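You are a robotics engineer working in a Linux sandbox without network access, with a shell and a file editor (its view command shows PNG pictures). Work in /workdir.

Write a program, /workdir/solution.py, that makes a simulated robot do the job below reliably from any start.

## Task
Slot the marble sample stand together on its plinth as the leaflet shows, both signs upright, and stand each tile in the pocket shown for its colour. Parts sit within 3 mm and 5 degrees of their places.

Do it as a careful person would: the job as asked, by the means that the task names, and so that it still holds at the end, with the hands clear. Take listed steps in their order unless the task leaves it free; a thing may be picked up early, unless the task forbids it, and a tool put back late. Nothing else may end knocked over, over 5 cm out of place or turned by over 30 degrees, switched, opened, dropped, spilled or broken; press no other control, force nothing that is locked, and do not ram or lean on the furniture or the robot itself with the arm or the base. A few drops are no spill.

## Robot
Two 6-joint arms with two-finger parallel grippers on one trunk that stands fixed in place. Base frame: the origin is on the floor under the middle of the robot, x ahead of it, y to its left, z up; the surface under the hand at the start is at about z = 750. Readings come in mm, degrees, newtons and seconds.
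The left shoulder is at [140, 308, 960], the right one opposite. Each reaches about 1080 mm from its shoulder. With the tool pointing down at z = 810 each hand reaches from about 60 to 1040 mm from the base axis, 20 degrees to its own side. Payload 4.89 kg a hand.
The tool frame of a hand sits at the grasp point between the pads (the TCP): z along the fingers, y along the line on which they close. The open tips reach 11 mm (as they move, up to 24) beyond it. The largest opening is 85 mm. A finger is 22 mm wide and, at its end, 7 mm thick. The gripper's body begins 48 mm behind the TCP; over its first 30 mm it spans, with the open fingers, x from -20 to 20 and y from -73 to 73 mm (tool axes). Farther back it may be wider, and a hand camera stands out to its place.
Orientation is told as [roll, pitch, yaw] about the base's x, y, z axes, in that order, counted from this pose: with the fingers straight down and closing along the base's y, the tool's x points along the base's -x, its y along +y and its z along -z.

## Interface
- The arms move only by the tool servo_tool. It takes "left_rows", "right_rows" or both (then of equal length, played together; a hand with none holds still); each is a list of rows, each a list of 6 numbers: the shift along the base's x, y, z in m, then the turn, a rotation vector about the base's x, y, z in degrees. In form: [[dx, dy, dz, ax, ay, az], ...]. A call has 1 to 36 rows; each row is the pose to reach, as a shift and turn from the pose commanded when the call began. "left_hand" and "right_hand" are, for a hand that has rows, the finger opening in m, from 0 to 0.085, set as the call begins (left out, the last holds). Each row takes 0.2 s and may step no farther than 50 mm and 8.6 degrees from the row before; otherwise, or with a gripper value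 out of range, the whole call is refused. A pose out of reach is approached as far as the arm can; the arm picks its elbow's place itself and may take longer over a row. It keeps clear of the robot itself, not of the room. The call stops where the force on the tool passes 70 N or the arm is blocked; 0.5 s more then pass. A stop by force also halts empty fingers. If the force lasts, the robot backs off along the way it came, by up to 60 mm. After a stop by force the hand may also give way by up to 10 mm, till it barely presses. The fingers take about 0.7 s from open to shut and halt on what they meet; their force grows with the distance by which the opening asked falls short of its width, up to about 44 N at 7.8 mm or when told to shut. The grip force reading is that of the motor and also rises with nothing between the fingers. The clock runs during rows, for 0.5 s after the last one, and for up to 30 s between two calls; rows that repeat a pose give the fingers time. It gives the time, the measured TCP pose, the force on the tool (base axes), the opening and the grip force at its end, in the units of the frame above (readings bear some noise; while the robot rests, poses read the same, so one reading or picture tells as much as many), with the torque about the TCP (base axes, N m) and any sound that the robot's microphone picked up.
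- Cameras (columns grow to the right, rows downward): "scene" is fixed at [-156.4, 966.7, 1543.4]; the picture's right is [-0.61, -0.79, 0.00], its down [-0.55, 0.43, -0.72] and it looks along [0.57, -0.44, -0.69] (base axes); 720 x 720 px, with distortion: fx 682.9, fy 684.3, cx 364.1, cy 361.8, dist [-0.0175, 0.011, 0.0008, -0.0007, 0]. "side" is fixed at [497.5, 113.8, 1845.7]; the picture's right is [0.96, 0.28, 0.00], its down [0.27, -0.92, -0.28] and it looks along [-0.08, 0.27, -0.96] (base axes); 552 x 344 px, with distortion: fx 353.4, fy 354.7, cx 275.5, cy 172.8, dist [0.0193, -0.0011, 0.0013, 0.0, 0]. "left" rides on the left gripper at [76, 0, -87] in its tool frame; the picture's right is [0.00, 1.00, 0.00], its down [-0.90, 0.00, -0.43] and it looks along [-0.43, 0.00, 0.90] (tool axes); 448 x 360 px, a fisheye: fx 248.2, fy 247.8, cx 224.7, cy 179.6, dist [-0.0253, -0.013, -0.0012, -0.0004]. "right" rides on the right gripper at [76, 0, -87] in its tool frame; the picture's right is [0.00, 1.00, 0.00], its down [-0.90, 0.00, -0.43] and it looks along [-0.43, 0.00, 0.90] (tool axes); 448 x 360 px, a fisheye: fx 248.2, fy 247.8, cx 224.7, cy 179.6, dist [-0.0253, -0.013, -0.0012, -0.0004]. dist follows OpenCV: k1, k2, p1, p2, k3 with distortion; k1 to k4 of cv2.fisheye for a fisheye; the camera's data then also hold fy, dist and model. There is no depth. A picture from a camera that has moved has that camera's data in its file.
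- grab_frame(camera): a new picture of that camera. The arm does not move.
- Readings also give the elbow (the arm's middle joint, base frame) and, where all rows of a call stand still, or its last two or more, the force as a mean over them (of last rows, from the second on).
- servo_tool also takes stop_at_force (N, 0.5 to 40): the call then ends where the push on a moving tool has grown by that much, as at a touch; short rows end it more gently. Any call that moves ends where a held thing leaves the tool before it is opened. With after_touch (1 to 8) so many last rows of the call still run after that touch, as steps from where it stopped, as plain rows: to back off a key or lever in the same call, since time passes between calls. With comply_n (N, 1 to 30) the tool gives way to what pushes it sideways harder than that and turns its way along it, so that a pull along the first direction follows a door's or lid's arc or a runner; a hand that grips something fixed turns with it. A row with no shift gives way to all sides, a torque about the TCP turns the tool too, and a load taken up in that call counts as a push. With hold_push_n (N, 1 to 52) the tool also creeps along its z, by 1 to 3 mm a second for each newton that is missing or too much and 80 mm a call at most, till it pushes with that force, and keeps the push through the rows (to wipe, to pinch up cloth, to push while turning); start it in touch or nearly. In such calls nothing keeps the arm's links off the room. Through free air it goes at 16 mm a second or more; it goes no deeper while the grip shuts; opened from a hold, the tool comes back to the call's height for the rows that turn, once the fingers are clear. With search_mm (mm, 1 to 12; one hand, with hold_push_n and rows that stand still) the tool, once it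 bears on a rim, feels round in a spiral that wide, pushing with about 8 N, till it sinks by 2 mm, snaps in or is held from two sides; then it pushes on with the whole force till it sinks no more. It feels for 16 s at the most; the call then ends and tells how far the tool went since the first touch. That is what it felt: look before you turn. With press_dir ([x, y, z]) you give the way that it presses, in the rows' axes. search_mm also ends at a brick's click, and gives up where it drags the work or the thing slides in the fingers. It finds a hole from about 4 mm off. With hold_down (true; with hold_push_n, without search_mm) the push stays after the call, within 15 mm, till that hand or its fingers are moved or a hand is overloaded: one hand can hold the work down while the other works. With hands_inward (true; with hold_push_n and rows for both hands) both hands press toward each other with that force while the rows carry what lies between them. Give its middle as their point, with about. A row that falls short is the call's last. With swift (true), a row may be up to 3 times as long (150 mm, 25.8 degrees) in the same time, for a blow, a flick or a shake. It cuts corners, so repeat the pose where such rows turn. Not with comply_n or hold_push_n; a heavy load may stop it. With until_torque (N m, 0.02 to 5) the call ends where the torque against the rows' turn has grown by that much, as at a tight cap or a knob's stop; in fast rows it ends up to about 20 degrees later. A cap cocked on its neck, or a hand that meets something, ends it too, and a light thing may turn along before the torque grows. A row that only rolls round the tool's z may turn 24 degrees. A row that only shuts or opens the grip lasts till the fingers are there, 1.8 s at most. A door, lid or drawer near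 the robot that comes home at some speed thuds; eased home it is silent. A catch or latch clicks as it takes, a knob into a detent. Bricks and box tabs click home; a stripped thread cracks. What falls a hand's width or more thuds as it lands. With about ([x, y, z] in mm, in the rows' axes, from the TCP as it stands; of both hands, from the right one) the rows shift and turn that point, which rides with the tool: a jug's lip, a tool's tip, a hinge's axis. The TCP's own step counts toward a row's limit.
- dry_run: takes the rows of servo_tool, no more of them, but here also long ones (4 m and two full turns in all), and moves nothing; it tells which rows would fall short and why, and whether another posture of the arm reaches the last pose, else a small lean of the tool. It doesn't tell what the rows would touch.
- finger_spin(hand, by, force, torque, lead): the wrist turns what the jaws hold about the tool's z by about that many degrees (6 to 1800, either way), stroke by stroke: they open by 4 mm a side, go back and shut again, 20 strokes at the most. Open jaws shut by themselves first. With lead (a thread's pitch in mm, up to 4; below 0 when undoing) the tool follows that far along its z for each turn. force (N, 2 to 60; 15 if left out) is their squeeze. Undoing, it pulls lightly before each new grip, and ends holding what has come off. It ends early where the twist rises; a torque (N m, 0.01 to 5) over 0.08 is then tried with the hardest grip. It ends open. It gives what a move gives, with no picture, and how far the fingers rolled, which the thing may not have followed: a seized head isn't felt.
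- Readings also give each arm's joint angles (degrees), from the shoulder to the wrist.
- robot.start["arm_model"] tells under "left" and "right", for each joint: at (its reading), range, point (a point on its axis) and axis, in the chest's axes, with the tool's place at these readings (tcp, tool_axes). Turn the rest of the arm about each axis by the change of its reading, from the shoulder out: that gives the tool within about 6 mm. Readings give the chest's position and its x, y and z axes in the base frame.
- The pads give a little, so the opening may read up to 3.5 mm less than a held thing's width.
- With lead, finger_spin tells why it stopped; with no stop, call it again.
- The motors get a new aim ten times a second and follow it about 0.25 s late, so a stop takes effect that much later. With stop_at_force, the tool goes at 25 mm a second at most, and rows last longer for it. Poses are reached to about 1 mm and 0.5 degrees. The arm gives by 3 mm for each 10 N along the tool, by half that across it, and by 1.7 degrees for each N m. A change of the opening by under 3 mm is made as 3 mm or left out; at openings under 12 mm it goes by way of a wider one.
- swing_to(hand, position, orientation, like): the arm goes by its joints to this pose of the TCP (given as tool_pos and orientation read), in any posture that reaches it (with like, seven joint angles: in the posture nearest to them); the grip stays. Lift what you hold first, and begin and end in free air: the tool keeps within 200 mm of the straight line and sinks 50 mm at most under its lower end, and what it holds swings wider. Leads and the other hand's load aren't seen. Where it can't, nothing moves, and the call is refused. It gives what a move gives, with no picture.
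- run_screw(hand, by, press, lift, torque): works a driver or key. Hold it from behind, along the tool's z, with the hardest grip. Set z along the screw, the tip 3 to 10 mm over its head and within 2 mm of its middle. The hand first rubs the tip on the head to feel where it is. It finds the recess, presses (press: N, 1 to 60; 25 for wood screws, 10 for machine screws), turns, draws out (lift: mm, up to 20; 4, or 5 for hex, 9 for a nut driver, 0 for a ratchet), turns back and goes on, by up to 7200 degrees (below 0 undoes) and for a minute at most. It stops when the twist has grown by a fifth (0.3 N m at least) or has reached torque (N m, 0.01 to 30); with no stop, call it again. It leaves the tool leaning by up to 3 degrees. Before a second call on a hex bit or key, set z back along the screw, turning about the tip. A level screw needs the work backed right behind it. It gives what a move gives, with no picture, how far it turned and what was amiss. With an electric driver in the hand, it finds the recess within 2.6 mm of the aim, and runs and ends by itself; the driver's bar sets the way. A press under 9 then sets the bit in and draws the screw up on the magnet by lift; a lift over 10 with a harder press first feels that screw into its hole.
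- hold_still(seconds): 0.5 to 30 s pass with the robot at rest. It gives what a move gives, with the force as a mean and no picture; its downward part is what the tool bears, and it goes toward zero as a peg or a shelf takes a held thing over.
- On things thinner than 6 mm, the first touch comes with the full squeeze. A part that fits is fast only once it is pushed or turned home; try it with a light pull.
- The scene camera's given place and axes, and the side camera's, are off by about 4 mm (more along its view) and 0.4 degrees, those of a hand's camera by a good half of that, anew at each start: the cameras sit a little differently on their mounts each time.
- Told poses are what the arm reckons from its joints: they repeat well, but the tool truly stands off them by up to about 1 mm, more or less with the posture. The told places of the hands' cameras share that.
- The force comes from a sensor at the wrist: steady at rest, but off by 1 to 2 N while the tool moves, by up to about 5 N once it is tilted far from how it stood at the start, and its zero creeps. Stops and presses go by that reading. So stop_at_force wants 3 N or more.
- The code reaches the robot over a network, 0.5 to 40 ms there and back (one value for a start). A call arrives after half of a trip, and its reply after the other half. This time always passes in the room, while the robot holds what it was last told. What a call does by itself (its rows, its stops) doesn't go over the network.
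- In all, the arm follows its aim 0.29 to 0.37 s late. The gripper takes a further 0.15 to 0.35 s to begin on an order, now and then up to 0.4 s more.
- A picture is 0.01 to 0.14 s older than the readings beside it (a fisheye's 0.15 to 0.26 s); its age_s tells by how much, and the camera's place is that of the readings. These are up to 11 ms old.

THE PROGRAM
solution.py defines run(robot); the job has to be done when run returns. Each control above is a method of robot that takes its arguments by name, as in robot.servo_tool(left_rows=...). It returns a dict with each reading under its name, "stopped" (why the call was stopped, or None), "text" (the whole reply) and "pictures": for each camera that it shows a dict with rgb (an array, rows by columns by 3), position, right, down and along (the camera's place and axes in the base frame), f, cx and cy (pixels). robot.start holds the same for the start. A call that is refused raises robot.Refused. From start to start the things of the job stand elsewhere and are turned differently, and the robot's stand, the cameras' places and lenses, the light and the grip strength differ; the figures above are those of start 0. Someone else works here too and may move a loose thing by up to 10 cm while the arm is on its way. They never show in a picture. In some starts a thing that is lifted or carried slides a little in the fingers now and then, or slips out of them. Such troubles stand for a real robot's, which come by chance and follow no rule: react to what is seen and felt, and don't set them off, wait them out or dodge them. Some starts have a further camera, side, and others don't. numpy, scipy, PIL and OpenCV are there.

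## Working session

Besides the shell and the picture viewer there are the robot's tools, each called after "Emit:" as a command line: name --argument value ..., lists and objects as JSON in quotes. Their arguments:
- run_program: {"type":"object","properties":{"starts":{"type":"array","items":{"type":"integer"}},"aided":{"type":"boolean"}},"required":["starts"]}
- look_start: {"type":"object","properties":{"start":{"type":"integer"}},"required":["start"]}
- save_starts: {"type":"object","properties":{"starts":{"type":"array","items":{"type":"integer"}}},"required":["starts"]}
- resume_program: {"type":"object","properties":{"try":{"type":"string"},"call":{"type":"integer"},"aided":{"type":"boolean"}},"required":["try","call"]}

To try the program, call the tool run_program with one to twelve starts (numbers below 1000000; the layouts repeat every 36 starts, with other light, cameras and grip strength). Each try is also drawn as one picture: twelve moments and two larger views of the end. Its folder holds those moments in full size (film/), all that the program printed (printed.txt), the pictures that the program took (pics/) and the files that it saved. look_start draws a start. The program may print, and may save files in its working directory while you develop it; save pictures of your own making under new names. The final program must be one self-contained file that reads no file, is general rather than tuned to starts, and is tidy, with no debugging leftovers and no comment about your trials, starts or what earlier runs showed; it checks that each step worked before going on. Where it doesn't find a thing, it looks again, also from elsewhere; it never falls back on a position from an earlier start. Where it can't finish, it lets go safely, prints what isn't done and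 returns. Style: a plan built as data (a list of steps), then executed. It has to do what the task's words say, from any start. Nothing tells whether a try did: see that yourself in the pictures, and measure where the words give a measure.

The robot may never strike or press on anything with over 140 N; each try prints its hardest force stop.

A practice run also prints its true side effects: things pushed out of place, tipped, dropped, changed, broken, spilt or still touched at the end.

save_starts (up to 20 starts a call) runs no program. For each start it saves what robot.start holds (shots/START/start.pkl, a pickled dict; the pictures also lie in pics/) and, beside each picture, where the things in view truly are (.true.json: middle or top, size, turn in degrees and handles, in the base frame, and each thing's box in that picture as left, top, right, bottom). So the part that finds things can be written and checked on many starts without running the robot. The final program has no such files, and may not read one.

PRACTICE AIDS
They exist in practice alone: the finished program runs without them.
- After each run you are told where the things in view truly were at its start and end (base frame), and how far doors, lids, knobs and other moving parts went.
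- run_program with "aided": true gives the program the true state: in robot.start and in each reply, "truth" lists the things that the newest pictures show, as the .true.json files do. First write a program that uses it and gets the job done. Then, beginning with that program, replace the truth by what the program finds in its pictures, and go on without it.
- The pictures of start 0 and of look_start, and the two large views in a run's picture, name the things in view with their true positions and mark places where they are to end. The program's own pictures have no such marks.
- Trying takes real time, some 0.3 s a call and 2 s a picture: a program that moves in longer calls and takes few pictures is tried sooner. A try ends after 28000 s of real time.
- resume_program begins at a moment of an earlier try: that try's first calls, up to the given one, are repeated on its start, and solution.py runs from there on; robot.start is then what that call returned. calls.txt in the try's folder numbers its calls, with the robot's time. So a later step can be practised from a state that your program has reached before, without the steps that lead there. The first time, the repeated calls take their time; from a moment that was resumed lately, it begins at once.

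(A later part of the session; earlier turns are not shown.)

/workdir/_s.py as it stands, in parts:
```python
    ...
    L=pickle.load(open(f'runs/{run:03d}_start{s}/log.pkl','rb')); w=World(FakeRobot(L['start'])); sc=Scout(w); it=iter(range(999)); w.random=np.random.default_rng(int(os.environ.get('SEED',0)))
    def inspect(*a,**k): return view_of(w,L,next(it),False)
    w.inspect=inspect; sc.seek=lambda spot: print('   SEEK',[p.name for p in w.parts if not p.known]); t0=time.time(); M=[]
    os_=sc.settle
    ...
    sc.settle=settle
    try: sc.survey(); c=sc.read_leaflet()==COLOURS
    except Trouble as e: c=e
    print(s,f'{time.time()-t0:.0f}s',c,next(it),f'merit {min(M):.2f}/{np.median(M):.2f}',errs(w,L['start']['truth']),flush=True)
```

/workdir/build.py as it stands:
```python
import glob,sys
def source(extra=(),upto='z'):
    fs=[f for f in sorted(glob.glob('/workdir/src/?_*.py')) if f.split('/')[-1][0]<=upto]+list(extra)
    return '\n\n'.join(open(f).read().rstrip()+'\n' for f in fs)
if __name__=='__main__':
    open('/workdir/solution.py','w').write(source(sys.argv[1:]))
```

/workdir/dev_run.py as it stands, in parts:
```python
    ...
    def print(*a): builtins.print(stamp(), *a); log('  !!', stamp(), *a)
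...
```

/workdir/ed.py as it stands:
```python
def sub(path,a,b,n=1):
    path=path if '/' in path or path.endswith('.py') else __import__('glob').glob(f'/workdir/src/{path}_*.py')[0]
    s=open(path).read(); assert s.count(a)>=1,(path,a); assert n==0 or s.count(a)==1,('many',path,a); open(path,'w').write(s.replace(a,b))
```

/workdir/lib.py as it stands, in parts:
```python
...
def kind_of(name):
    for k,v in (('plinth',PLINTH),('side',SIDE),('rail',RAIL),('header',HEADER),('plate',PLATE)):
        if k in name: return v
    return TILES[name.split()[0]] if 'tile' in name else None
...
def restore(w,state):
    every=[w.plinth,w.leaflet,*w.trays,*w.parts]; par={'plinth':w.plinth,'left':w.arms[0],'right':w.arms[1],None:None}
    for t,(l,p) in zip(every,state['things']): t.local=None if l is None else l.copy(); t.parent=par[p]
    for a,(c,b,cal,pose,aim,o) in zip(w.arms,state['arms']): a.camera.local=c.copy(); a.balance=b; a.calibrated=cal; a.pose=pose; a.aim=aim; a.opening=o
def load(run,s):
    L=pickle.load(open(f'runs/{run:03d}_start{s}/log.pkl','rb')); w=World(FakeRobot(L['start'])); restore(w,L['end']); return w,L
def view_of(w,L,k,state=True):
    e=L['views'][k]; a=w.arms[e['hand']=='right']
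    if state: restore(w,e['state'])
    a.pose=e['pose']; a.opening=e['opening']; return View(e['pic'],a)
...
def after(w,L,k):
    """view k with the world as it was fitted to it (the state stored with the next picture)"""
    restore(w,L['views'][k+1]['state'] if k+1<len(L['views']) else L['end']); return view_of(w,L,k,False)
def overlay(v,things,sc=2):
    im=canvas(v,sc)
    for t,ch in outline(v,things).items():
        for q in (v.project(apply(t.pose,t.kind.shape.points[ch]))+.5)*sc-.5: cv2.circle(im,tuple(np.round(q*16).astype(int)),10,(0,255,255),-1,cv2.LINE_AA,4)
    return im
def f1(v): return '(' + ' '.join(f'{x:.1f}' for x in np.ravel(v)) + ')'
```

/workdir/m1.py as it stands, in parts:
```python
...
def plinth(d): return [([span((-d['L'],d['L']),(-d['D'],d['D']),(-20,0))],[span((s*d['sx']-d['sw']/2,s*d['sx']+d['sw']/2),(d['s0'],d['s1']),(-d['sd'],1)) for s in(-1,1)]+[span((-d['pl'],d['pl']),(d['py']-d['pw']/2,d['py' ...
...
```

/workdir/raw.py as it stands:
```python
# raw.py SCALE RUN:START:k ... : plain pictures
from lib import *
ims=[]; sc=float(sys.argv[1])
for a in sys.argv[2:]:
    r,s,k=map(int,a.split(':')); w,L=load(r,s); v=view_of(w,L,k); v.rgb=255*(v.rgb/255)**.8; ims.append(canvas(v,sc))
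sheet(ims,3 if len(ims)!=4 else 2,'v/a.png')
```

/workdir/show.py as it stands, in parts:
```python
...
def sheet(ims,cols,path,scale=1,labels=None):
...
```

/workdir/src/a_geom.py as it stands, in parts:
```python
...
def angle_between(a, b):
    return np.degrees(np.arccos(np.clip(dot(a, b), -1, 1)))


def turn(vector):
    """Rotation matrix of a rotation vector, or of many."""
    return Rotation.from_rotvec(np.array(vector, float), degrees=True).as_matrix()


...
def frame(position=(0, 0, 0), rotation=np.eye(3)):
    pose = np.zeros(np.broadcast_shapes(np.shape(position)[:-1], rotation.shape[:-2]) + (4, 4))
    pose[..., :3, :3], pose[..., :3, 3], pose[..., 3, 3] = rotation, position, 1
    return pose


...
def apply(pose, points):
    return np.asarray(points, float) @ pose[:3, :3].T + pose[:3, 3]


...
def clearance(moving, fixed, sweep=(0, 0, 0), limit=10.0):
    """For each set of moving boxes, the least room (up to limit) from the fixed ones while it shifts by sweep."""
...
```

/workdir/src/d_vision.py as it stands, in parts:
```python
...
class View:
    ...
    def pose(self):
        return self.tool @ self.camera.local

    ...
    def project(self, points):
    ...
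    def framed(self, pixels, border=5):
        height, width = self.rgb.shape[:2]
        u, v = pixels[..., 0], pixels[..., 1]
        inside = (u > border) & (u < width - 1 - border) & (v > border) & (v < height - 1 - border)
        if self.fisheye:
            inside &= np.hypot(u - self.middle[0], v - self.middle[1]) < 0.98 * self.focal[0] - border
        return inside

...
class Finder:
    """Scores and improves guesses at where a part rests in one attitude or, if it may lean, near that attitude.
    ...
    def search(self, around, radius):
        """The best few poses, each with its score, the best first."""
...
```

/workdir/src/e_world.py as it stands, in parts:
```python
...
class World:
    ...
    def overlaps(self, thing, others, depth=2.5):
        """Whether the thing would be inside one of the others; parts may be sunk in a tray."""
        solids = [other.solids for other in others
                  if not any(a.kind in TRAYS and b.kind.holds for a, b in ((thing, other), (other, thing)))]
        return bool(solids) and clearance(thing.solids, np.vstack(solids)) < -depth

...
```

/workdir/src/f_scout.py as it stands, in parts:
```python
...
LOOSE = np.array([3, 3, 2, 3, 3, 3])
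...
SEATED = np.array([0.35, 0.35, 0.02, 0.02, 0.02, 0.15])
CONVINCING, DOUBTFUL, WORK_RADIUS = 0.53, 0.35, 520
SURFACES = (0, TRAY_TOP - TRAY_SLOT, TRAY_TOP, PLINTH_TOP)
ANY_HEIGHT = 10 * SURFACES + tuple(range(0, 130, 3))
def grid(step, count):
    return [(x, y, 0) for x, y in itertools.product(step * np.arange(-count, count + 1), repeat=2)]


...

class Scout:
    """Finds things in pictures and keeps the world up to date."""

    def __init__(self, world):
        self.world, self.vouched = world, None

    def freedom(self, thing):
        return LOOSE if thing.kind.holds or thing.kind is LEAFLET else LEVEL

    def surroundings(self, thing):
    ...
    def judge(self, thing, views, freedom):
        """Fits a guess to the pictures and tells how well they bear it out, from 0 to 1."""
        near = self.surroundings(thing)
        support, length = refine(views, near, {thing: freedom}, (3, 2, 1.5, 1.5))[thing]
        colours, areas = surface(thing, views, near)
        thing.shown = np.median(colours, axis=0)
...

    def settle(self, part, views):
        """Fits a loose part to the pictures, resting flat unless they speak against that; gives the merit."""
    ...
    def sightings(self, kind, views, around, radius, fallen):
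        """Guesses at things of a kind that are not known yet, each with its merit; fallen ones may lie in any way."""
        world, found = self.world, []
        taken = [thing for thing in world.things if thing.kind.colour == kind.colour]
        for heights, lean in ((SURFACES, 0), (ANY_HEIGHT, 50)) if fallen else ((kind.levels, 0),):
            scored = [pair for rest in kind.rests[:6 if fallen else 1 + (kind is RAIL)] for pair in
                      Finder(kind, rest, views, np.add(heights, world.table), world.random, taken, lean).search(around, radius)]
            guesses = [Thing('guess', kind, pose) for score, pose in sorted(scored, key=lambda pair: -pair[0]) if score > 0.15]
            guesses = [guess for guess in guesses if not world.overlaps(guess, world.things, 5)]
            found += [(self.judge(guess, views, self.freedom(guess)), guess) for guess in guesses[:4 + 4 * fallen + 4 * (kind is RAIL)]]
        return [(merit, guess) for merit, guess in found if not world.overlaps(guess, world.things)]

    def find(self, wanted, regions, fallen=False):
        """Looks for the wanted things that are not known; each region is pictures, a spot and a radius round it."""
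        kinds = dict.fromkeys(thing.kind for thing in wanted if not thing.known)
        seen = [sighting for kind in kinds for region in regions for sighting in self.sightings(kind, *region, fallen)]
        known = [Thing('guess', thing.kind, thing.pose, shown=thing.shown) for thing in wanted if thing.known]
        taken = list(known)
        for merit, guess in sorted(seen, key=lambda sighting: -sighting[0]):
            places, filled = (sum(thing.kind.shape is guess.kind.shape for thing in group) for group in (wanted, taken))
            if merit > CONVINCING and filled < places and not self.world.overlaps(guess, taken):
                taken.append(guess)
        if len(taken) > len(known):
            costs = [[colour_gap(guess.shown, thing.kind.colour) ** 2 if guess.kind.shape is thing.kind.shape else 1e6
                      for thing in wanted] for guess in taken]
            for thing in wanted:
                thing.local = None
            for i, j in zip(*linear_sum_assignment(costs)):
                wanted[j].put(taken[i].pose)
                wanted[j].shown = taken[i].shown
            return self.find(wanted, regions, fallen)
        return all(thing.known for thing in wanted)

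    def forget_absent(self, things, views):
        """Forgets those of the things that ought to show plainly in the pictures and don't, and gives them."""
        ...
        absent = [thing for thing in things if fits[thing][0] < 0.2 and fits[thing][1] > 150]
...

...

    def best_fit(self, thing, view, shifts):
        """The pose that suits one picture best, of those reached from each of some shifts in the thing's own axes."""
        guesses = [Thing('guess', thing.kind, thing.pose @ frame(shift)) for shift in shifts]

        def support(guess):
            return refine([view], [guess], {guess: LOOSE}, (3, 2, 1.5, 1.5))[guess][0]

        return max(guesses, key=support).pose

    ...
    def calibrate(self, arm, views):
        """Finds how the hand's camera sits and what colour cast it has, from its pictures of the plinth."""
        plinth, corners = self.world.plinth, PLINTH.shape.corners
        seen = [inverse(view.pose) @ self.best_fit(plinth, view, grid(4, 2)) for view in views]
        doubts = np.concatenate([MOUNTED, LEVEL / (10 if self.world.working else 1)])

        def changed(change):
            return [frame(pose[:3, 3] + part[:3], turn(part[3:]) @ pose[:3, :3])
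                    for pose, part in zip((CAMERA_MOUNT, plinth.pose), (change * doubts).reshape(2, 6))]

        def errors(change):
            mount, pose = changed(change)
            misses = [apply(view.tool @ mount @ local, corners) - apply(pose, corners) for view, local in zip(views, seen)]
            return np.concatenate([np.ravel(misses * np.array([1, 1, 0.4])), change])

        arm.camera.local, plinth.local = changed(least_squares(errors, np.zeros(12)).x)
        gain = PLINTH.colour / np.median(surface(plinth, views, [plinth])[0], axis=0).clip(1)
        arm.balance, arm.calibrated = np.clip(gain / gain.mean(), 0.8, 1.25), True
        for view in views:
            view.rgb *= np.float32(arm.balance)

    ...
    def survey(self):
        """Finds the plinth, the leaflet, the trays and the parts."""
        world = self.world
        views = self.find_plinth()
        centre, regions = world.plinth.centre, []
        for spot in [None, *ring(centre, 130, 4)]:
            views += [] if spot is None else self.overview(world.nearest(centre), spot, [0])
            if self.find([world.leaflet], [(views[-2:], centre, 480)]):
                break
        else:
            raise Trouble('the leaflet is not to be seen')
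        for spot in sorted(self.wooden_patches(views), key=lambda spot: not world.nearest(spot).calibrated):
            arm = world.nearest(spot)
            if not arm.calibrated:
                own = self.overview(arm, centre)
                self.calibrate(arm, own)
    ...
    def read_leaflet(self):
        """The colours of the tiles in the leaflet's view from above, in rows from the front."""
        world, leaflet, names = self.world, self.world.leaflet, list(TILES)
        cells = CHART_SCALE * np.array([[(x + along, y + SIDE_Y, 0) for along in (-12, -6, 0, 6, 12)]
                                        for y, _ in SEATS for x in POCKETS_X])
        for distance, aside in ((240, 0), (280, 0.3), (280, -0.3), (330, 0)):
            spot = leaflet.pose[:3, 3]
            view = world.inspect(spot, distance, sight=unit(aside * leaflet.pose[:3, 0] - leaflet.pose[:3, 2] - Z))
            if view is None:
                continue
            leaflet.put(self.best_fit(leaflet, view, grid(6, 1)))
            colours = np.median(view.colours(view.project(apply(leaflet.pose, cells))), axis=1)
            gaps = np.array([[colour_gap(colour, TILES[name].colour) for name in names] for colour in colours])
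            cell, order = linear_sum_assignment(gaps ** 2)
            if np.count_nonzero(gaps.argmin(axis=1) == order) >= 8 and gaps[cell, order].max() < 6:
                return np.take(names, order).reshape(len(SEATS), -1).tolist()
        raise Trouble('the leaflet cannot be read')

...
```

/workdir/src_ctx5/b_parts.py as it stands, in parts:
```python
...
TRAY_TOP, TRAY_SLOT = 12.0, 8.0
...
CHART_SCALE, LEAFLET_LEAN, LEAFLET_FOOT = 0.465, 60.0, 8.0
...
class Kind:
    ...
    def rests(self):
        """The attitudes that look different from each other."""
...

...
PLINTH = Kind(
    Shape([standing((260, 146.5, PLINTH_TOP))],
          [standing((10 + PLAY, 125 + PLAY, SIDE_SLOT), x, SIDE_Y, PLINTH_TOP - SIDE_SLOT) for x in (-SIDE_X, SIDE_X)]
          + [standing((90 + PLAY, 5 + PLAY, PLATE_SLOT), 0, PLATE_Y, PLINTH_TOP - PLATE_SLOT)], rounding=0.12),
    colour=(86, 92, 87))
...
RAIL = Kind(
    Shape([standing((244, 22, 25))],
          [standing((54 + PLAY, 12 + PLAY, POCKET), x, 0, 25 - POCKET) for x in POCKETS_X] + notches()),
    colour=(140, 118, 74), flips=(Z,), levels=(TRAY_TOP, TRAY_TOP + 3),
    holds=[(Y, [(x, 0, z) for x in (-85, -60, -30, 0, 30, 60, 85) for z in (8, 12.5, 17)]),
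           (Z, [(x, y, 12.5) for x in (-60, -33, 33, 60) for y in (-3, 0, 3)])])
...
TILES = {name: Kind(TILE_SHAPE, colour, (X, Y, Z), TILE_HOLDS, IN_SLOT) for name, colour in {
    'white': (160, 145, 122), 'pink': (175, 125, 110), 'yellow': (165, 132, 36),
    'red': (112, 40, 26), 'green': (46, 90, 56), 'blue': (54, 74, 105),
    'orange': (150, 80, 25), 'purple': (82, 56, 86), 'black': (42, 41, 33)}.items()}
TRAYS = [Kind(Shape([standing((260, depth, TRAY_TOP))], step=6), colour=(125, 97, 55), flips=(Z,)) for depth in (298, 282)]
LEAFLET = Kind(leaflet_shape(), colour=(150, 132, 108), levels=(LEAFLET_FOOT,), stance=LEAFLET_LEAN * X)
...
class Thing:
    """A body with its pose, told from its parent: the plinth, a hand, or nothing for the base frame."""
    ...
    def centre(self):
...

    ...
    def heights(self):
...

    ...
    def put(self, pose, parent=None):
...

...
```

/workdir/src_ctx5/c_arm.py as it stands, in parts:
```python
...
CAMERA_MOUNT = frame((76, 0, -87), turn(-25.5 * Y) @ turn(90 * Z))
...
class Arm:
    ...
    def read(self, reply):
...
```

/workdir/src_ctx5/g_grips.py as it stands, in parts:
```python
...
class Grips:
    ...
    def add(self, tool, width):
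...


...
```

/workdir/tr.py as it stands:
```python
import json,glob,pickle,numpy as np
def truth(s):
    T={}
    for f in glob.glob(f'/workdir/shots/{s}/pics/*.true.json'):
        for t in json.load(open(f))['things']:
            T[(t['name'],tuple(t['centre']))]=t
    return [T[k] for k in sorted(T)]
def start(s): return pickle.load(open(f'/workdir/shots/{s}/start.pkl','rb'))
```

```bash
cd /workdir; python - <<'E'
from ed import sub
sub('_s.py',"""    def inspect(*a,**k): return view_of(w,L,next(it),False)
""","""    left=[k for k,e in enumerate(L['views']) if e['call']<=L['steps'][0]['call']]
    def inspect(target,distance,arms=None,**kw):
        def miss(k):
            e=L['views'][k]; T=e['pose']; return np.linalg.norm(apply(T,CAMERA_MOUNT[:3,3])+distance*T[:3,:3]@turn(-15*Y)@Z-target)+5*k+1000*bool(arms and e['hand']!=arms[0].name)
        if not left: return None
        k=min(left,key=miss); left.remove(k); next(it); return view_of(w,L,k,False)
""")
E
(python _s.py 14 11 2 > /tmp/h1.txt 2>&1 &  python _s.py 14 9 > /tmp/h2.txt 2>&1; wait); cat /tmp/h1.txt /tmp/h2.txt | tail -40; python - <<'E'
from lib import *
w,L=load(14,3); ims=[]
for k in (2,3,4,5):
    v=after(w,L,8); v=view_of(w,L,k,False); r=[p for p in w.parts if p.kind is RAIL and p.centre[1]>740]; c=v.project(r[0].centre)
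    if v.framed(c): ims.append(overlay(v,r,1.7))
print(r[0].centre, r[0].pose[:3,:3]); sheet(ims,2,'v/a.png')
E
```

```text
11 23s the leaflet cannot be read 15 merit 0.62/0.73 
2 18s True 9 merit 0.63/0.75 header(-1.3 2.1 -0.0)
9 23s True 14 merit 0.63/0.74 tray ?
[326.88 771.03 771.01] [[-0.19 -0.96 -0.19]
 [ 0.98 -0.2   0.03]
 [-0.07 -0.18  0.98]]
```

View /workdir/v/a.png

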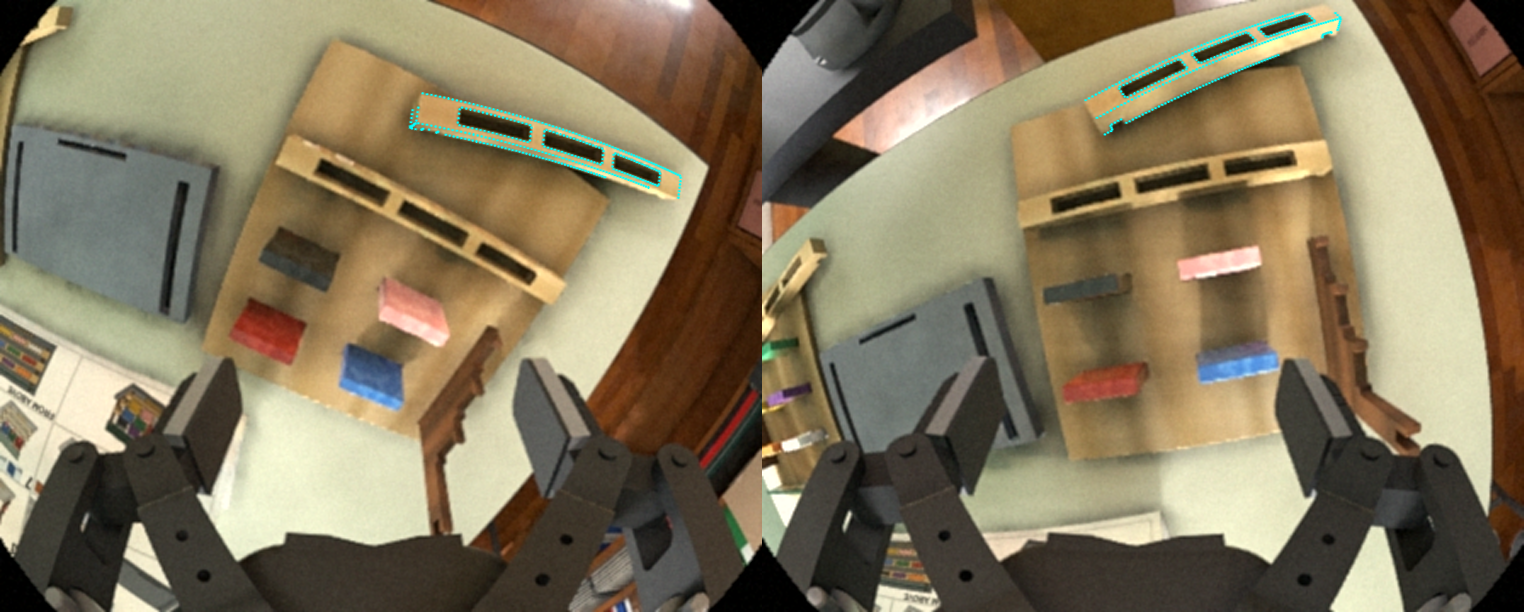

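```bash
cd /workdir; cat > _a.py <<'E'
from lib import *
import re
src=open('_s.py').read()
src=src.replace("try: sc.survey()","""osi=sc.sightings
    def sightings(kind,*a):
        r=osi(kind,*a)
        if kind in WATCH: print('  ',len(a[0]),'views',f1(a[1]),[(round(m,2),f1(g.centre),round(angle_between(g.pose[:3,2],Z))) for m,g in sorted(r,key=lambda x:-x[0])[:4]])
        return r
    sc.sightings=sightings
    try: sc.survey()""").replace("left.remove(k);","left.remove(k); print(k,end=' ');")
WATCH={'3':[RAIL],'11':[LEAFLET],'9':TRAYS}[sys.argv[2]]
exec(src)
print(w.leaflet.centre,[t.centre for t in w.trays if t.known]); w2,_=load(14,int(sys.argv[2])); print(w2.leaflet.centre,[t.centre for t in w2.trays if t.known])
E
(python _a.py 14 3 > /tmp/h1.txt 2>&1; python _a.py 14 11 >> /tmp/h1.txt 2>&1 ) &  python _a.py 14 9 > /tmp/h2.txt 2>&1; wait; cat /tmp/h1.txt /tmp/h2.txt | sed 's/np.float64//g'
```

```text
0 1 8 2 3 4 5    4 views (433.4 659.4 760.9) [((0.84), '(422.1 693.5 773.9)', 0), ((0.65), '(429.0 748.5 773.8)', 0), ((0.6), '(326.3 766.3 771.6)', 4), ((0.56), '(325.0 790.4 774.7)', 2)]
   4 views (523.4 149.4 760.9) [((0.88), '(351.5 188.9 773.9)', 0), ((0.73), '(350.7 189.2 773.2)', 94), ((0.69), '(348.0 207.2 775.0)', 0), ((0.68), '(356.3 168.0 774.5)', 0)]
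6 7 3 20s the leaflet cannot be read 9 merit 0.65/0.74 
[755.39 393.5  882.86] [array([479.52, 686.06, 756.4 ]), array([478.23, 105.47, 755.82])]
[758.93 395.45 880.8 ] [array([479.37, 686.17, 756.  ]), array([478.29, 105.42, 755.68])]
0 1    2 views (757.3 -34.2 759.5) [((0.38), '(939.4 -213.3 884.6)', 60), ((0.35), '(948.8 -195.5 885.4)', 59), ((0.29), '(930.6 -201.3 888.4)', 59), ((0.16), '(946.2 -186.9 888.5)', 59)]
2    2 views (757.3 -34.2 759.5) [((0.33), '(939.4 -217.7 885.7)', 60), ((0.31), '(954.8 -250.5 887.2)', 60), ((0.29), '(954.8 -212.0 884.7)', 60), ((0.27), '(946.6 -237.5 888.3)', 61)]
3    2 views (757.3 -34.2 759.5) [((0.55), '(918.4 -233.8 889.0)', 60), ((0.48), '(943.2 -220.6 885.5)', 58), ((0.47), '(934.7 -207.8 885.3)', 59), ((0.31), '(947.4 -233.2 885.7)', 61)]
4 5 6 7 8 9 10 11 12 13 14 11 23s the leaflet cannot be read 15 merit 0.62/0.73 
[ 914.97 -241.08  887.67] [array([933.03, 210.4 , 756.31]), array([ 500.67, -226.17,  755.17])]
[ 943.24 -214.04  885.36] [array([933.11, 210.48, 755.98]), array([ 500.68, -226.16,  755.12])]
0 1 2 4 5 6 7 8 9    4 views (464.0 -265.1 761.5) [((0.52), '(497.7 -298.8 755.0)', 0), ((0.28), '(405.4 -292.7 755.0)', 0), ((0.24), '(441.5 -355.9 755.0)', 0), ((0.2), '(524.2 -297.0 757.6)', 0)]
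   4 views (844.0 164.9 761.5) [((0.7), '(937.1 153.6 755.9)', 0), ((0.62), '(945.2 142.9 755.0)', 0), ((0.52), '(916.1 181.8 755.2)', 0), ((0.51), '(894.2 211.2 755.0)', 0)]
   4 views (464.0 -265.1 761.5) [((0.52), '(492.9 -294.1 755.0)', 0), ((0.31), '(506.3 -284.1 754.9)', 0), ((0.29), '(436.8 -350.0 756.5)', 0), ((0.24), '(520.6 -268.1 756.3)', 0)]
   4 views (844.0 164.9 761.5) [((0.69), '(942.7 146.2 755.5)', 0), ((0.63), '(931.6 161.1 755.0)', 0), ((0.54), '(898.1 206.0 755.0)', 0), ((0.39), '(953.3 140.3 755.1)', 0)]
   4 views (464.0 -265.1 761.5) [((0.53), '(492.8 -294.0 755.2)', 0), ((0.31), '(399.4 -314.1 755.0)', 0), ((0.29), '(437.0 -351.1 755.3)', 0), ((0.25), '(518.6 -268.2 755.0)', 0)]
   4 views (844.0 164.9 761.5) []
10 11 12 13 14 9 25s True 14 merit 0.63/0.74 tray ?
[ 962.69 -210.97  886.74] [array([937.46, 153.01, 755.95])]
[ 962.9  -211.01  886.39] [array([ 502.97, -303.67,  755.88]), array([942.62, 146.4 , 755.22])]
```

```bash
cd /workdir; python - <<'E'
from lib import *
w,L=load(14,11); ims=[]
for k in (0,1,3,14):
    restore(w,L['end']); v=view_of(w,L,k,False); ims.append(overlay(v,[w.leaflet],1.6))
sheet(ims,2,'v/a.png')
E
```

```text
(no output)
```

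View /workdir/v/a.png

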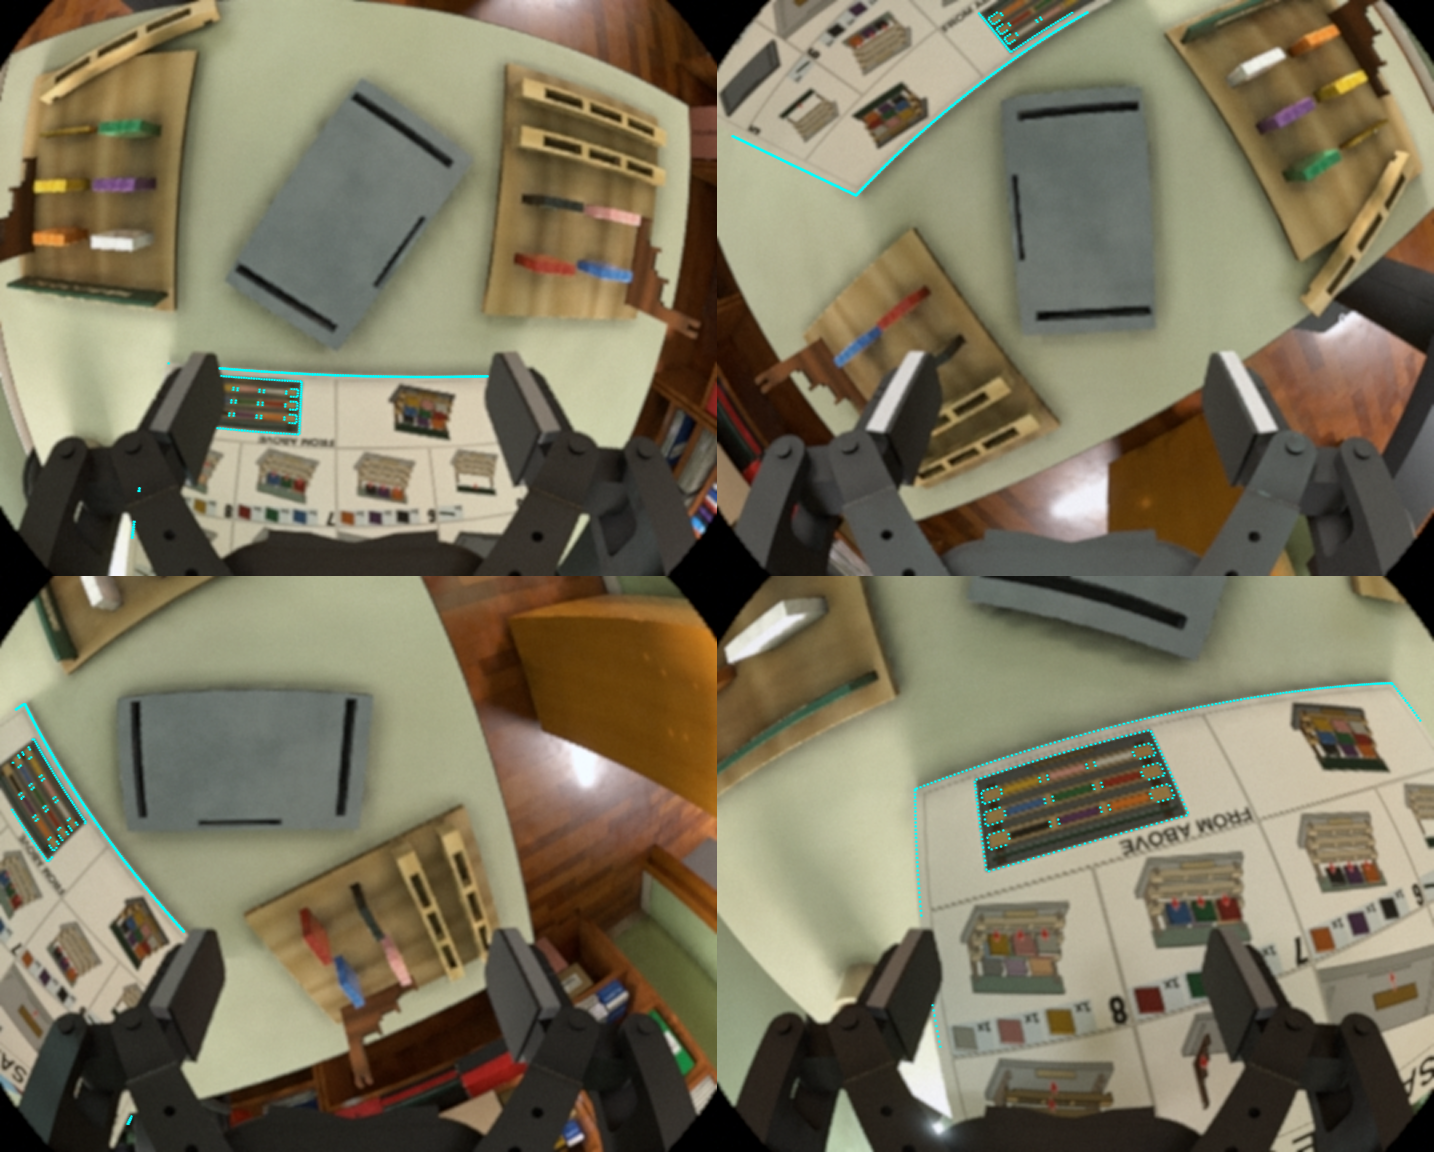

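```bash
cd /workdir; python - <<'E'
from ed import sub
sub('src/f_scout.py','''class Scout:
''','''def searches(kind, fallen):
    """The attitudes, heights and leans in which to look for a kind of thing; a rail may have toppled off its tray."""
    if fallen:
        return [(kind.rests, SURFACES, 0), (kind.rests, ANY_HEIGHT, 50)]
    if kind is RAIL:
        return [(kind.rests[:2], kind.levels, 0), (kind.rests[:2], kind.levels, 20)]
    return [(kind.rests[:1], kind.levels, 0)]


class Scout:
''')
sub('src/f_scout.py','''        for heights, lean in ((SURFACES, 0), (ANY_HEIGHT, 50)) if fallen else ((kind.levels, 0),):
            scored = [pair for rest in kind.rests[:6 if fallen else 1 + (kind is RAIL)] for pair in
''','''        for rests, heights, lean in searches(kind, fallen):
            scored = [pair for rest in rests for pair in
''')
sub('src/f_scout.py','guesses[:4 + 4 * fallen + 4 * (kind is RAIL)]]','guesses[:4 * min(len(rests), 2)]]')
sub('src/b_parts.py','levels=(TRAY_TOP, TRAY_TOP + 3)','levels=(0, TRAY_TOP)')
sub('src/f_scout.py','''            if merit > CONVINCING and filled < places and not self.world.overlaps(guess, taken):
''','''            needed = PLAUSIBLE if guess.kind in (LEAFLET, *TRAYS) else CONVINCING
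            if merit > needed and filled < places and not self.world.overlaps(guess, taken):
''')
sub('src/f_scout.py','CONVINCING, DOUBTFUL, WORK_RADIUS = 0.53, 0.35, 520','CONVINCING, PLAUSIBLE, DOUBTFUL, WORK_RADIUS = 0.55, 0.45, 0.35, 520')
sub('src/f_scout.py','[(views[-2:], centre, 480)]','[(views, centre, 480)]')
sub('src/f_scout.py','''            if view is None:
                continue
            leaflet.put(self.best_fit(leaflet, view, grid(6, 1)))
''','''            if view is None:
                continue
            found = Finder(LEAFLET, LEAFLET.rests[0], [view], [world.table + LEAFLET_FOOT], world.random).search(leaflet.centre, 150)
            leaflet.put(self.best_fit(LEAFLET, view, [leaflet.pose] + [pose for _, pose in found[:2]], grid(6, 1)))
''')
sub('src/f_scout.py','''    def best_fit(self, thing, view, shifts):
        """The pose that suits one picture best, of those reached from each of some shifts in the thing's own axes."""
        guesses = [Thing('guess', thing.kind, thing.pose @ frame(shift)) for shift in shifts]
''','''    def best_fit(self, kind, view, poses, shifts):
        """The pose that suits one picture best, of those reached from some poses with some shifts in their own axes."""
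        guesses = [Thing('guess', kind, pose @ frame(shift)) for pose in poses for shift in shifts]
''')
sub('src/f_scout.py','self.best_fit(plinth, view, grid(4, 2))','self.best_fit(PLINTH, view, [plinth.pose], grid(4, 2))')
sub('_s.py',"""    print(s,f'{time""","""    lf=np.linalg.norm(w.leaflet.centre-load(run,s)[0].leaflet.centre)
    print(s,f'leaflet {lf:.0f}',f'{time""")
sub('_s.py',"""        if not left: return None
        k=min(left,key=miss); left.remove(k);""","""        if not left: return None
        k=min(left,key=miss) if not (distance==430 and left[0]<4 and left[0]>1 and len(L['views'])and not w.leaflet.known) else left[0]; left.remove(k);""")
E
(SEED=1 python _s.py 14 11 30 2 0 1 3 > /tmp/h1.txt 2>&1 &  SEED=1 python _s.py 14 7 9 26 5 14 19 > /tmp/h2.txt 2>&1; wait); cat /tmp/h1.txt /tmp/h2.txt | tail -40
```

```text
11 leaflet 1 28s True 14 merit 0.61/0.73 
30 leaflet 9 28s True 13 merit 0.67/0.77 
2 leaflet 0 24s True 9 merit 0.64/0.75 header(1.1 -2.2 -0.0)
0 leaflet 10 26s True 9 merit 0.69/0.78 header(-0.2 -2.0 -0.1) rail(0.9 0.1 1.8) white(-0.2 2.0 -0.0) blue(-1.1 1.7 -0.0)
1 leaflet 3 29s True 13 merit 0.67/0.77 
3 leaflet 5 25s True 9 merit 0.59/0.73 
7 leaflet 9 22s True 9 merit 0.64/0.77 
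9 leaflet 2 29s True 14 merit 0.64/0.74 
26 leaflet 4 25s True 9 merit 0.67/0.77 
5 leaflet 0 30s True 13 merit 0.70/0.77 
14 leaflet 0 26s True 9 merit 0.65/0.74 
19 leaflet 0 24s True 9 merit 0.68/0.77 
```

```bash
cd /workdir; cat > _k.py <<'E'
# _k.py RUN START... : replay of the first seeks after each loss
from lib import *
run=int(sys.argv[1]); N=int(os.environ.get('N',1))
for s in map(int,sys.argv[2:]):
    w,L=load(run,s); sc=Scout(w); V=L['views']; k=0; last=None; n=0
    while k<len(V)-1:
        restore(w,V[k]['state']); lost=[p for p in w.parts if not p.known]
        if V[k]['call']<=L['steps'][0]['call'] or not lost: k+=1; last=None; continue
        n=n+1 if lost==last else 1; last=lost
        if n<=N:
            views=[view_of(w,L,k),view_of(w,L,k+1,False)]; T=V[k]['pose']; spot=apply(T,CAMERA_MOUNT[:3,3])+310*T[:3,:3]@turn(-15*Y)@Z
            for p in w.parts:
                if p.known and p.shown is None: p.shown=np.array(p.kind.colour,float)
            t0=time.time(); ab=sc.forget_absent(w.loose+[t for t in w.trays if t.known],views); lost=[p for p in w.parts if not p.known]
            sc.find(w.unfitted,[(views,spot,250)],True); o=''
            for p in lost:
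                c=[t for t in (V[k]['truth'] or [])+(V[k+1]['truth'] or []) if kind_of(t['name']) is p.kind]
                if p.known:
                    m=sc.settle(p,views); o+=f' {p.name[:6]} {m:.2f}'
                    if c:
                        t=min(c,key=lambda t:np.linalg.norm(p.centre-t['centre'])); o+=f" err{f1(p.centre-t['centre'])} tilt {t['tilt']}/{angle_between(p.pose[:3,2],Z):.0f} z{t['foot_top_z']}/{p.heights.min():.0f},{p.heights.max():.0f}"
                else: o+=f' {p.name[:6]} MISSING '+str([(t['centre'],t['tilt']) for t in c])
            print(s,k,f'{time.time()-t0:.0f}s',[a.name for a in ab],o,flush=True)
        k+=2
E
(python _k.py 14 1 2 30 11 > /tmp/h1.txt 2>&1 &  N=2 python _k.py 14 7 3 > /tmp/h2.txt 2>&1; wait); cat /tmp/h1.txt /tmp/h2.txt | tail -40
```

```text
1 69 3s []  purple 0.70 err(-0.5 0.3 2.3) tilt 9/11 z[754.0, 821.0]/756,825
1 72 3s []  purple 0.74 err(-0.4 -0.4 1.1) tilt 9/9 z[754.0, 821.0]/755,823
1 76 3s []  purple 0.76 err(0.0 0.6 1.7) tilt 9/9 z[754.0, 822.0]/756,824
1 80 3s []  purple 0.68 err(1.6 0.2 0.9) tilt 9/7 z[754.0, 822.0]/756,822
1 87 3s []  purple 0.79 err(-0.3 0.5 -0.0) tilt 90/90 z[750.0, 804.0]/750,804
1 107 2s []  blue t 0.79 err(0.1 -0.4 0.0) tilt 90/90 z[762.0, 774.0]/762,774
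1 119 3s []  green  0.72 err(-0.3 0.7 0.0) tilt 0/0 z[754.0, 814.0]/754,814
1 123 3s []  green  0.71 err(-0.7 0.2 0.0) tilt 0/0 z[754.0, 814.0]/754,814
2 55 4s []  rail 0.84 err(-0.5 -0.8 -0.1) tilt 90/90 z[750.0, 772.0]/750,772
30 90 3s []  red ti 0.78 err(0.4 0.9 -0.0) tilt 90/90 z[750.0, 762.0]/750,762
11 72 2s []  orange 0.68 err(-0.0 0.1 0.0) tilt 90/90 z[750.0, 762.0]/750,762
7 30 3s []  rail 0.00 err(0.3 -0.0 0.5) tilt 0/0 z[762.0, 787.0]/762,787
7 75 3s []  purple 0.65 err(0.7 -0.3 0.0) tilt 90/90 z[750.0, 762.0]/750,762
7 89 3s []  red ti MISSING [([569.0, 506.0, 767.0], 79), ([569.0, 506.0, 767.0], 79)]
7 91 3s []  red ti 0.72 err(0.5 -0.7 0.2) tilt 79/79 z[750.0, 784.0]/750,784
3 46 4s []  header 0.61 err(0.2 -1.0 0.0) tilt 0/0 z[754.0, 804.0]/754,804
3 48 3s []  header MISSING [([600.0, 108.0, 779.0], 0), ([600.0, 108.0, 779.0], 0)]
3 55 3s []  header 0.57 err(0.2 0.5 -0.0) tilt 0/0 z[754.0, 804.0]/754,804
3 57 3s []  header 0.58 err(-12.7 16.0 4.7) tilt 0/150 z[754.0, 804.0]/759,808
3 64 4s []  header 0.58 err(0.4 0.9 0.0) tilt 0/0 z[754.0, 804.0]/754,804
3 66 3s []  header 0.68 err(-16.7 8.0 5.5) tilt 0/40 z[754.0, 804.0]/761,808
3 73 4s []  header 0.59 err(0.8 0.6 -0.0) tilt 0/0 z[754.0, 804.0]/754,804
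3 75 4s []  header 0.60 err(-16.4 -1.1 2.6) tilt 0/37 z[754.0, 804.0]/759,804
3 82 3s []  header 0.59 err(0.3 0.4 -0.0) tilt 0/0 z[754.0, 804.0]/754,804
3 84 3s []  header 0.67 err(-23.4 -10.6 -6.5) tilt 0/39 z[754.0, 804.0]/750,795
3 91 4s []  header 0.68 err(-0.3 0.7 0.0) tilt 0/0 z[754.0, 804.0]/754,804
3 93 3s []  header MISSING [([600.0, 108.0, 779.0], 0), ([600.0, 108.0, 779.0], 0)]
3 100 3s []  header 0.65 err(0.2 1.3 -0.0) tilt 0/0 z[754.0, 804.0]/754,804
3 102 3s []  header 0.56 err(-14.2 -0.5 3.3) tilt 0/33 z[754.0, 804.0]/756,808
3 110 4s []  header 0.54 err(0.3 1.1 -0.0) tilt 0/0 z[754.0, 804.0]/754,804
3 112 3s []  header 0.59 err(9.3 67.3 28.2) tilt 0/151 z[754.0, 804.0]/783,832
3 119 4s []  header 0.65 err(-0.2 0.6 -0.0) tilt 0/0 z[754.0, 804.0]/754,804
3 121 3s []  header MISSING [([600.0, 108.0, 779.0], 0), ([600.0, 108.0, 779.0], 0)]
3 135 3s []  orange 0.67 err(0.2 -0.1 0.0) tilt 0/0 z[754.0, 814.0]/754,814
3 138 3s []  orange 0.70 err(-0.0 0.1 0.0) tilt 0/0 z[754.0, 814.0]/754,814
3 197 3s []  white  0.80 err(0.0 0.3 0.0) tilt 6/6 z[786.0, 851.0]/786,852
3 199 2s []  white  MISSING [([475.0, 457.0, 819.0], 6), ([475.0, 457.0, 819.0], 6)]
3 246 2s []  white  0.68 err(261.4 25.1 -21.0) tilt 6/98 z[786.0, 851.0]/767,829
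3 248 2s []  white  MISSING [([475.0, 457.0, 819.0], 6), ([475.0, 457.0, 819.0], 6)]
```

```bash
cd /workdir; python raw.py 1.4 14:7:89 14:7:90 14:7:91 14:3:246
```

```text
(no output)
```

View /workdir/v/a.png

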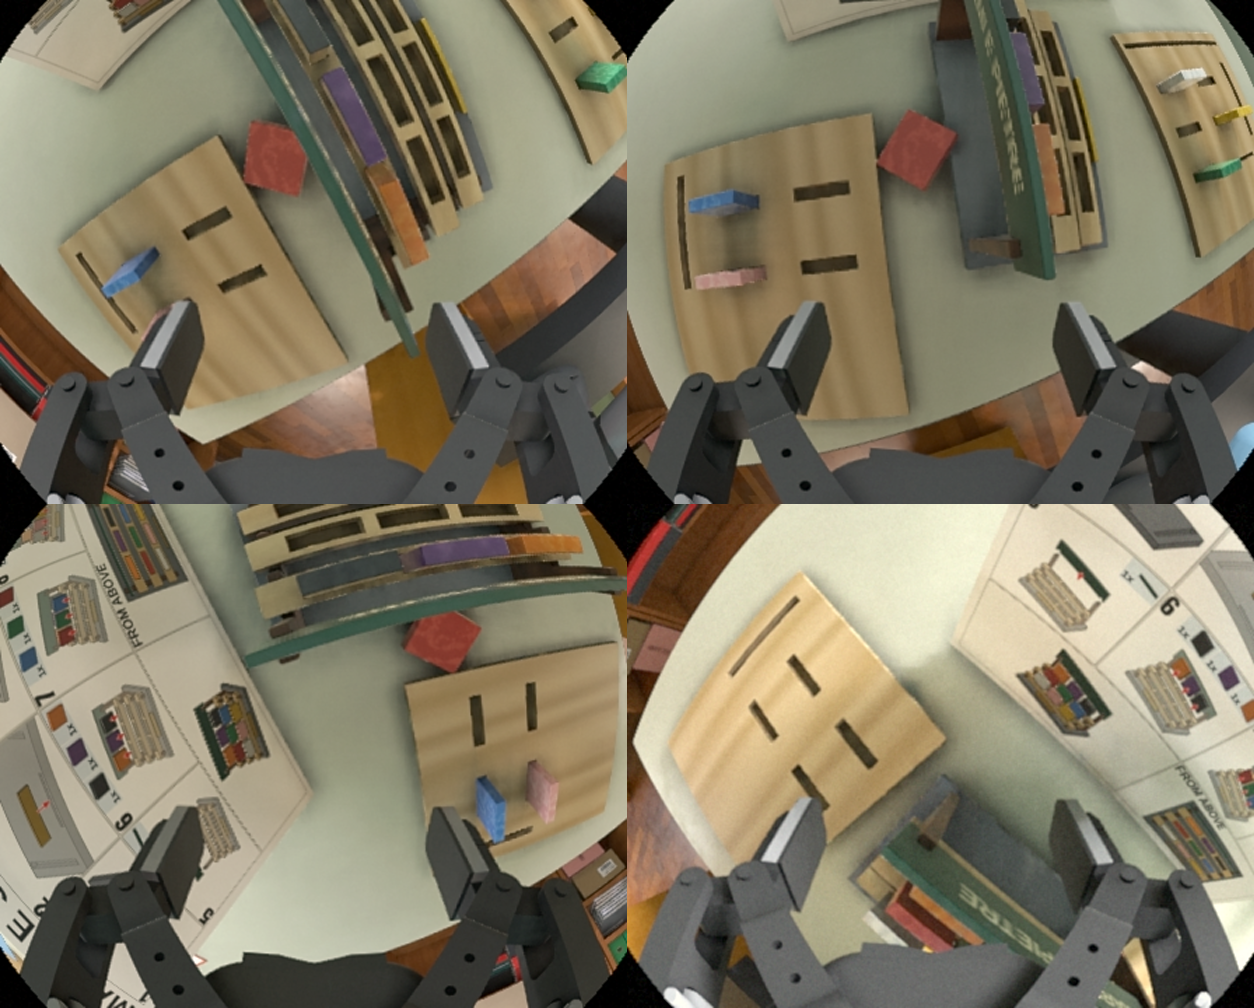

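```bash
cd /workdir; cat > _a.py <<'E'
from lib import *
w,L=load(14,7); sc=Scout(w); K=TILES['red']
views=[view_of(w,L,89),view_of(w,L,90,False)]
for seed in range(4):
    w.random=np.random.default_rng(seed)
    r=[x for rest in K.rests for x in Finder(K,rest,views,np.add(ANY_HEIGHT,750),w.random,[],50).search(np.array([569,506,0]),250)]
    r.sort(key=lambda x:-x[0])
    for s,p in r[:3]:
        g=Thing('g',K,p); c0=g.centre; o0=w.overlaps(g,w.things,5); m=sc.judge(g,views,LOOSE)
        print(seed,f'{s:.2f}',f1(c0),o0,f'{m:.2f}',f1(g.centre),f'{angle_between(g.pose[:3,2],Z):.0f}',w.overlaps(g,w.things),[ (t.name,round(float(clearance(g.solids,t.solids)),1)) for t in w.things if clearance(g.solids,t.solids)<1])
E
python _a.py
```

```text
0 0.54 (569.4 506.2 765.7) False 0.77 (569.3 506.1 766.1) 82 False [('plinth', -2.4), ('tray', -0.8)]
0 0.54 (568.3 505.9 767.3) False 0.73 (569.2 505.9 767.1) 103 False [('plinth', -1.5), ('tray', -0.7)]
0 0.54 (569.5 506.0 764.8) False 0.79 (569.5 506.2 765.4) 99 True [('plinth', -3.3), ('tray', -1.0)]
1 0.54 (569.3 505.9 765.3) False 0.79 (569.4 506.1 765.9) 81 False [('plinth', -2.3), ('tray', -0.9)]
1 0.54 (569.6 505.9 765.4) False 0.78 (569.4 506.2 765.6) 99 True [('plinth', -2.8), ('tray', -1.0)]
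1 0.53 (568.4 505.6 765.1) True 0.72 (569.7 506.2 764.6) 94 True [('plinth', -6.9), ('tray', -1.1)]
2 0.55 (569.0 505.8 765.9) True 0.77 (569.6 506.1 765.3) 97 True [('plinth', -4.3), ('tray', -1.1)]
2 0.54 (569.6 505.8 764.5) True 0.79 (569.5 506.2 765.2) 98 True [('plinth', -3.7), ('tray', -1.0)]
2 0.53 (569.2 505.9 765.7) False 0.78 (569.4 506.1 766.1) 79 False [('plinth', -1.6), ('tray', -0.8)]
3 0.54 (569.2 505.9 764.4) True 0.74 (569.8 506.2 764.5) 95 True [('plinth', -6.6), ('tray', -1.2)]
3 0.54 (569.3 506.0 765.5) False 0.78 (569.4 506.1 766.0) 80 False [('plinth', -2.1), ('tray', -0.9)]
3 0.52 (569.5 505.5 764.7) True 0.73 (569.6 506.1 764.7) 94 True [('plinth', -6.6), ('tray', -1.0)]
```

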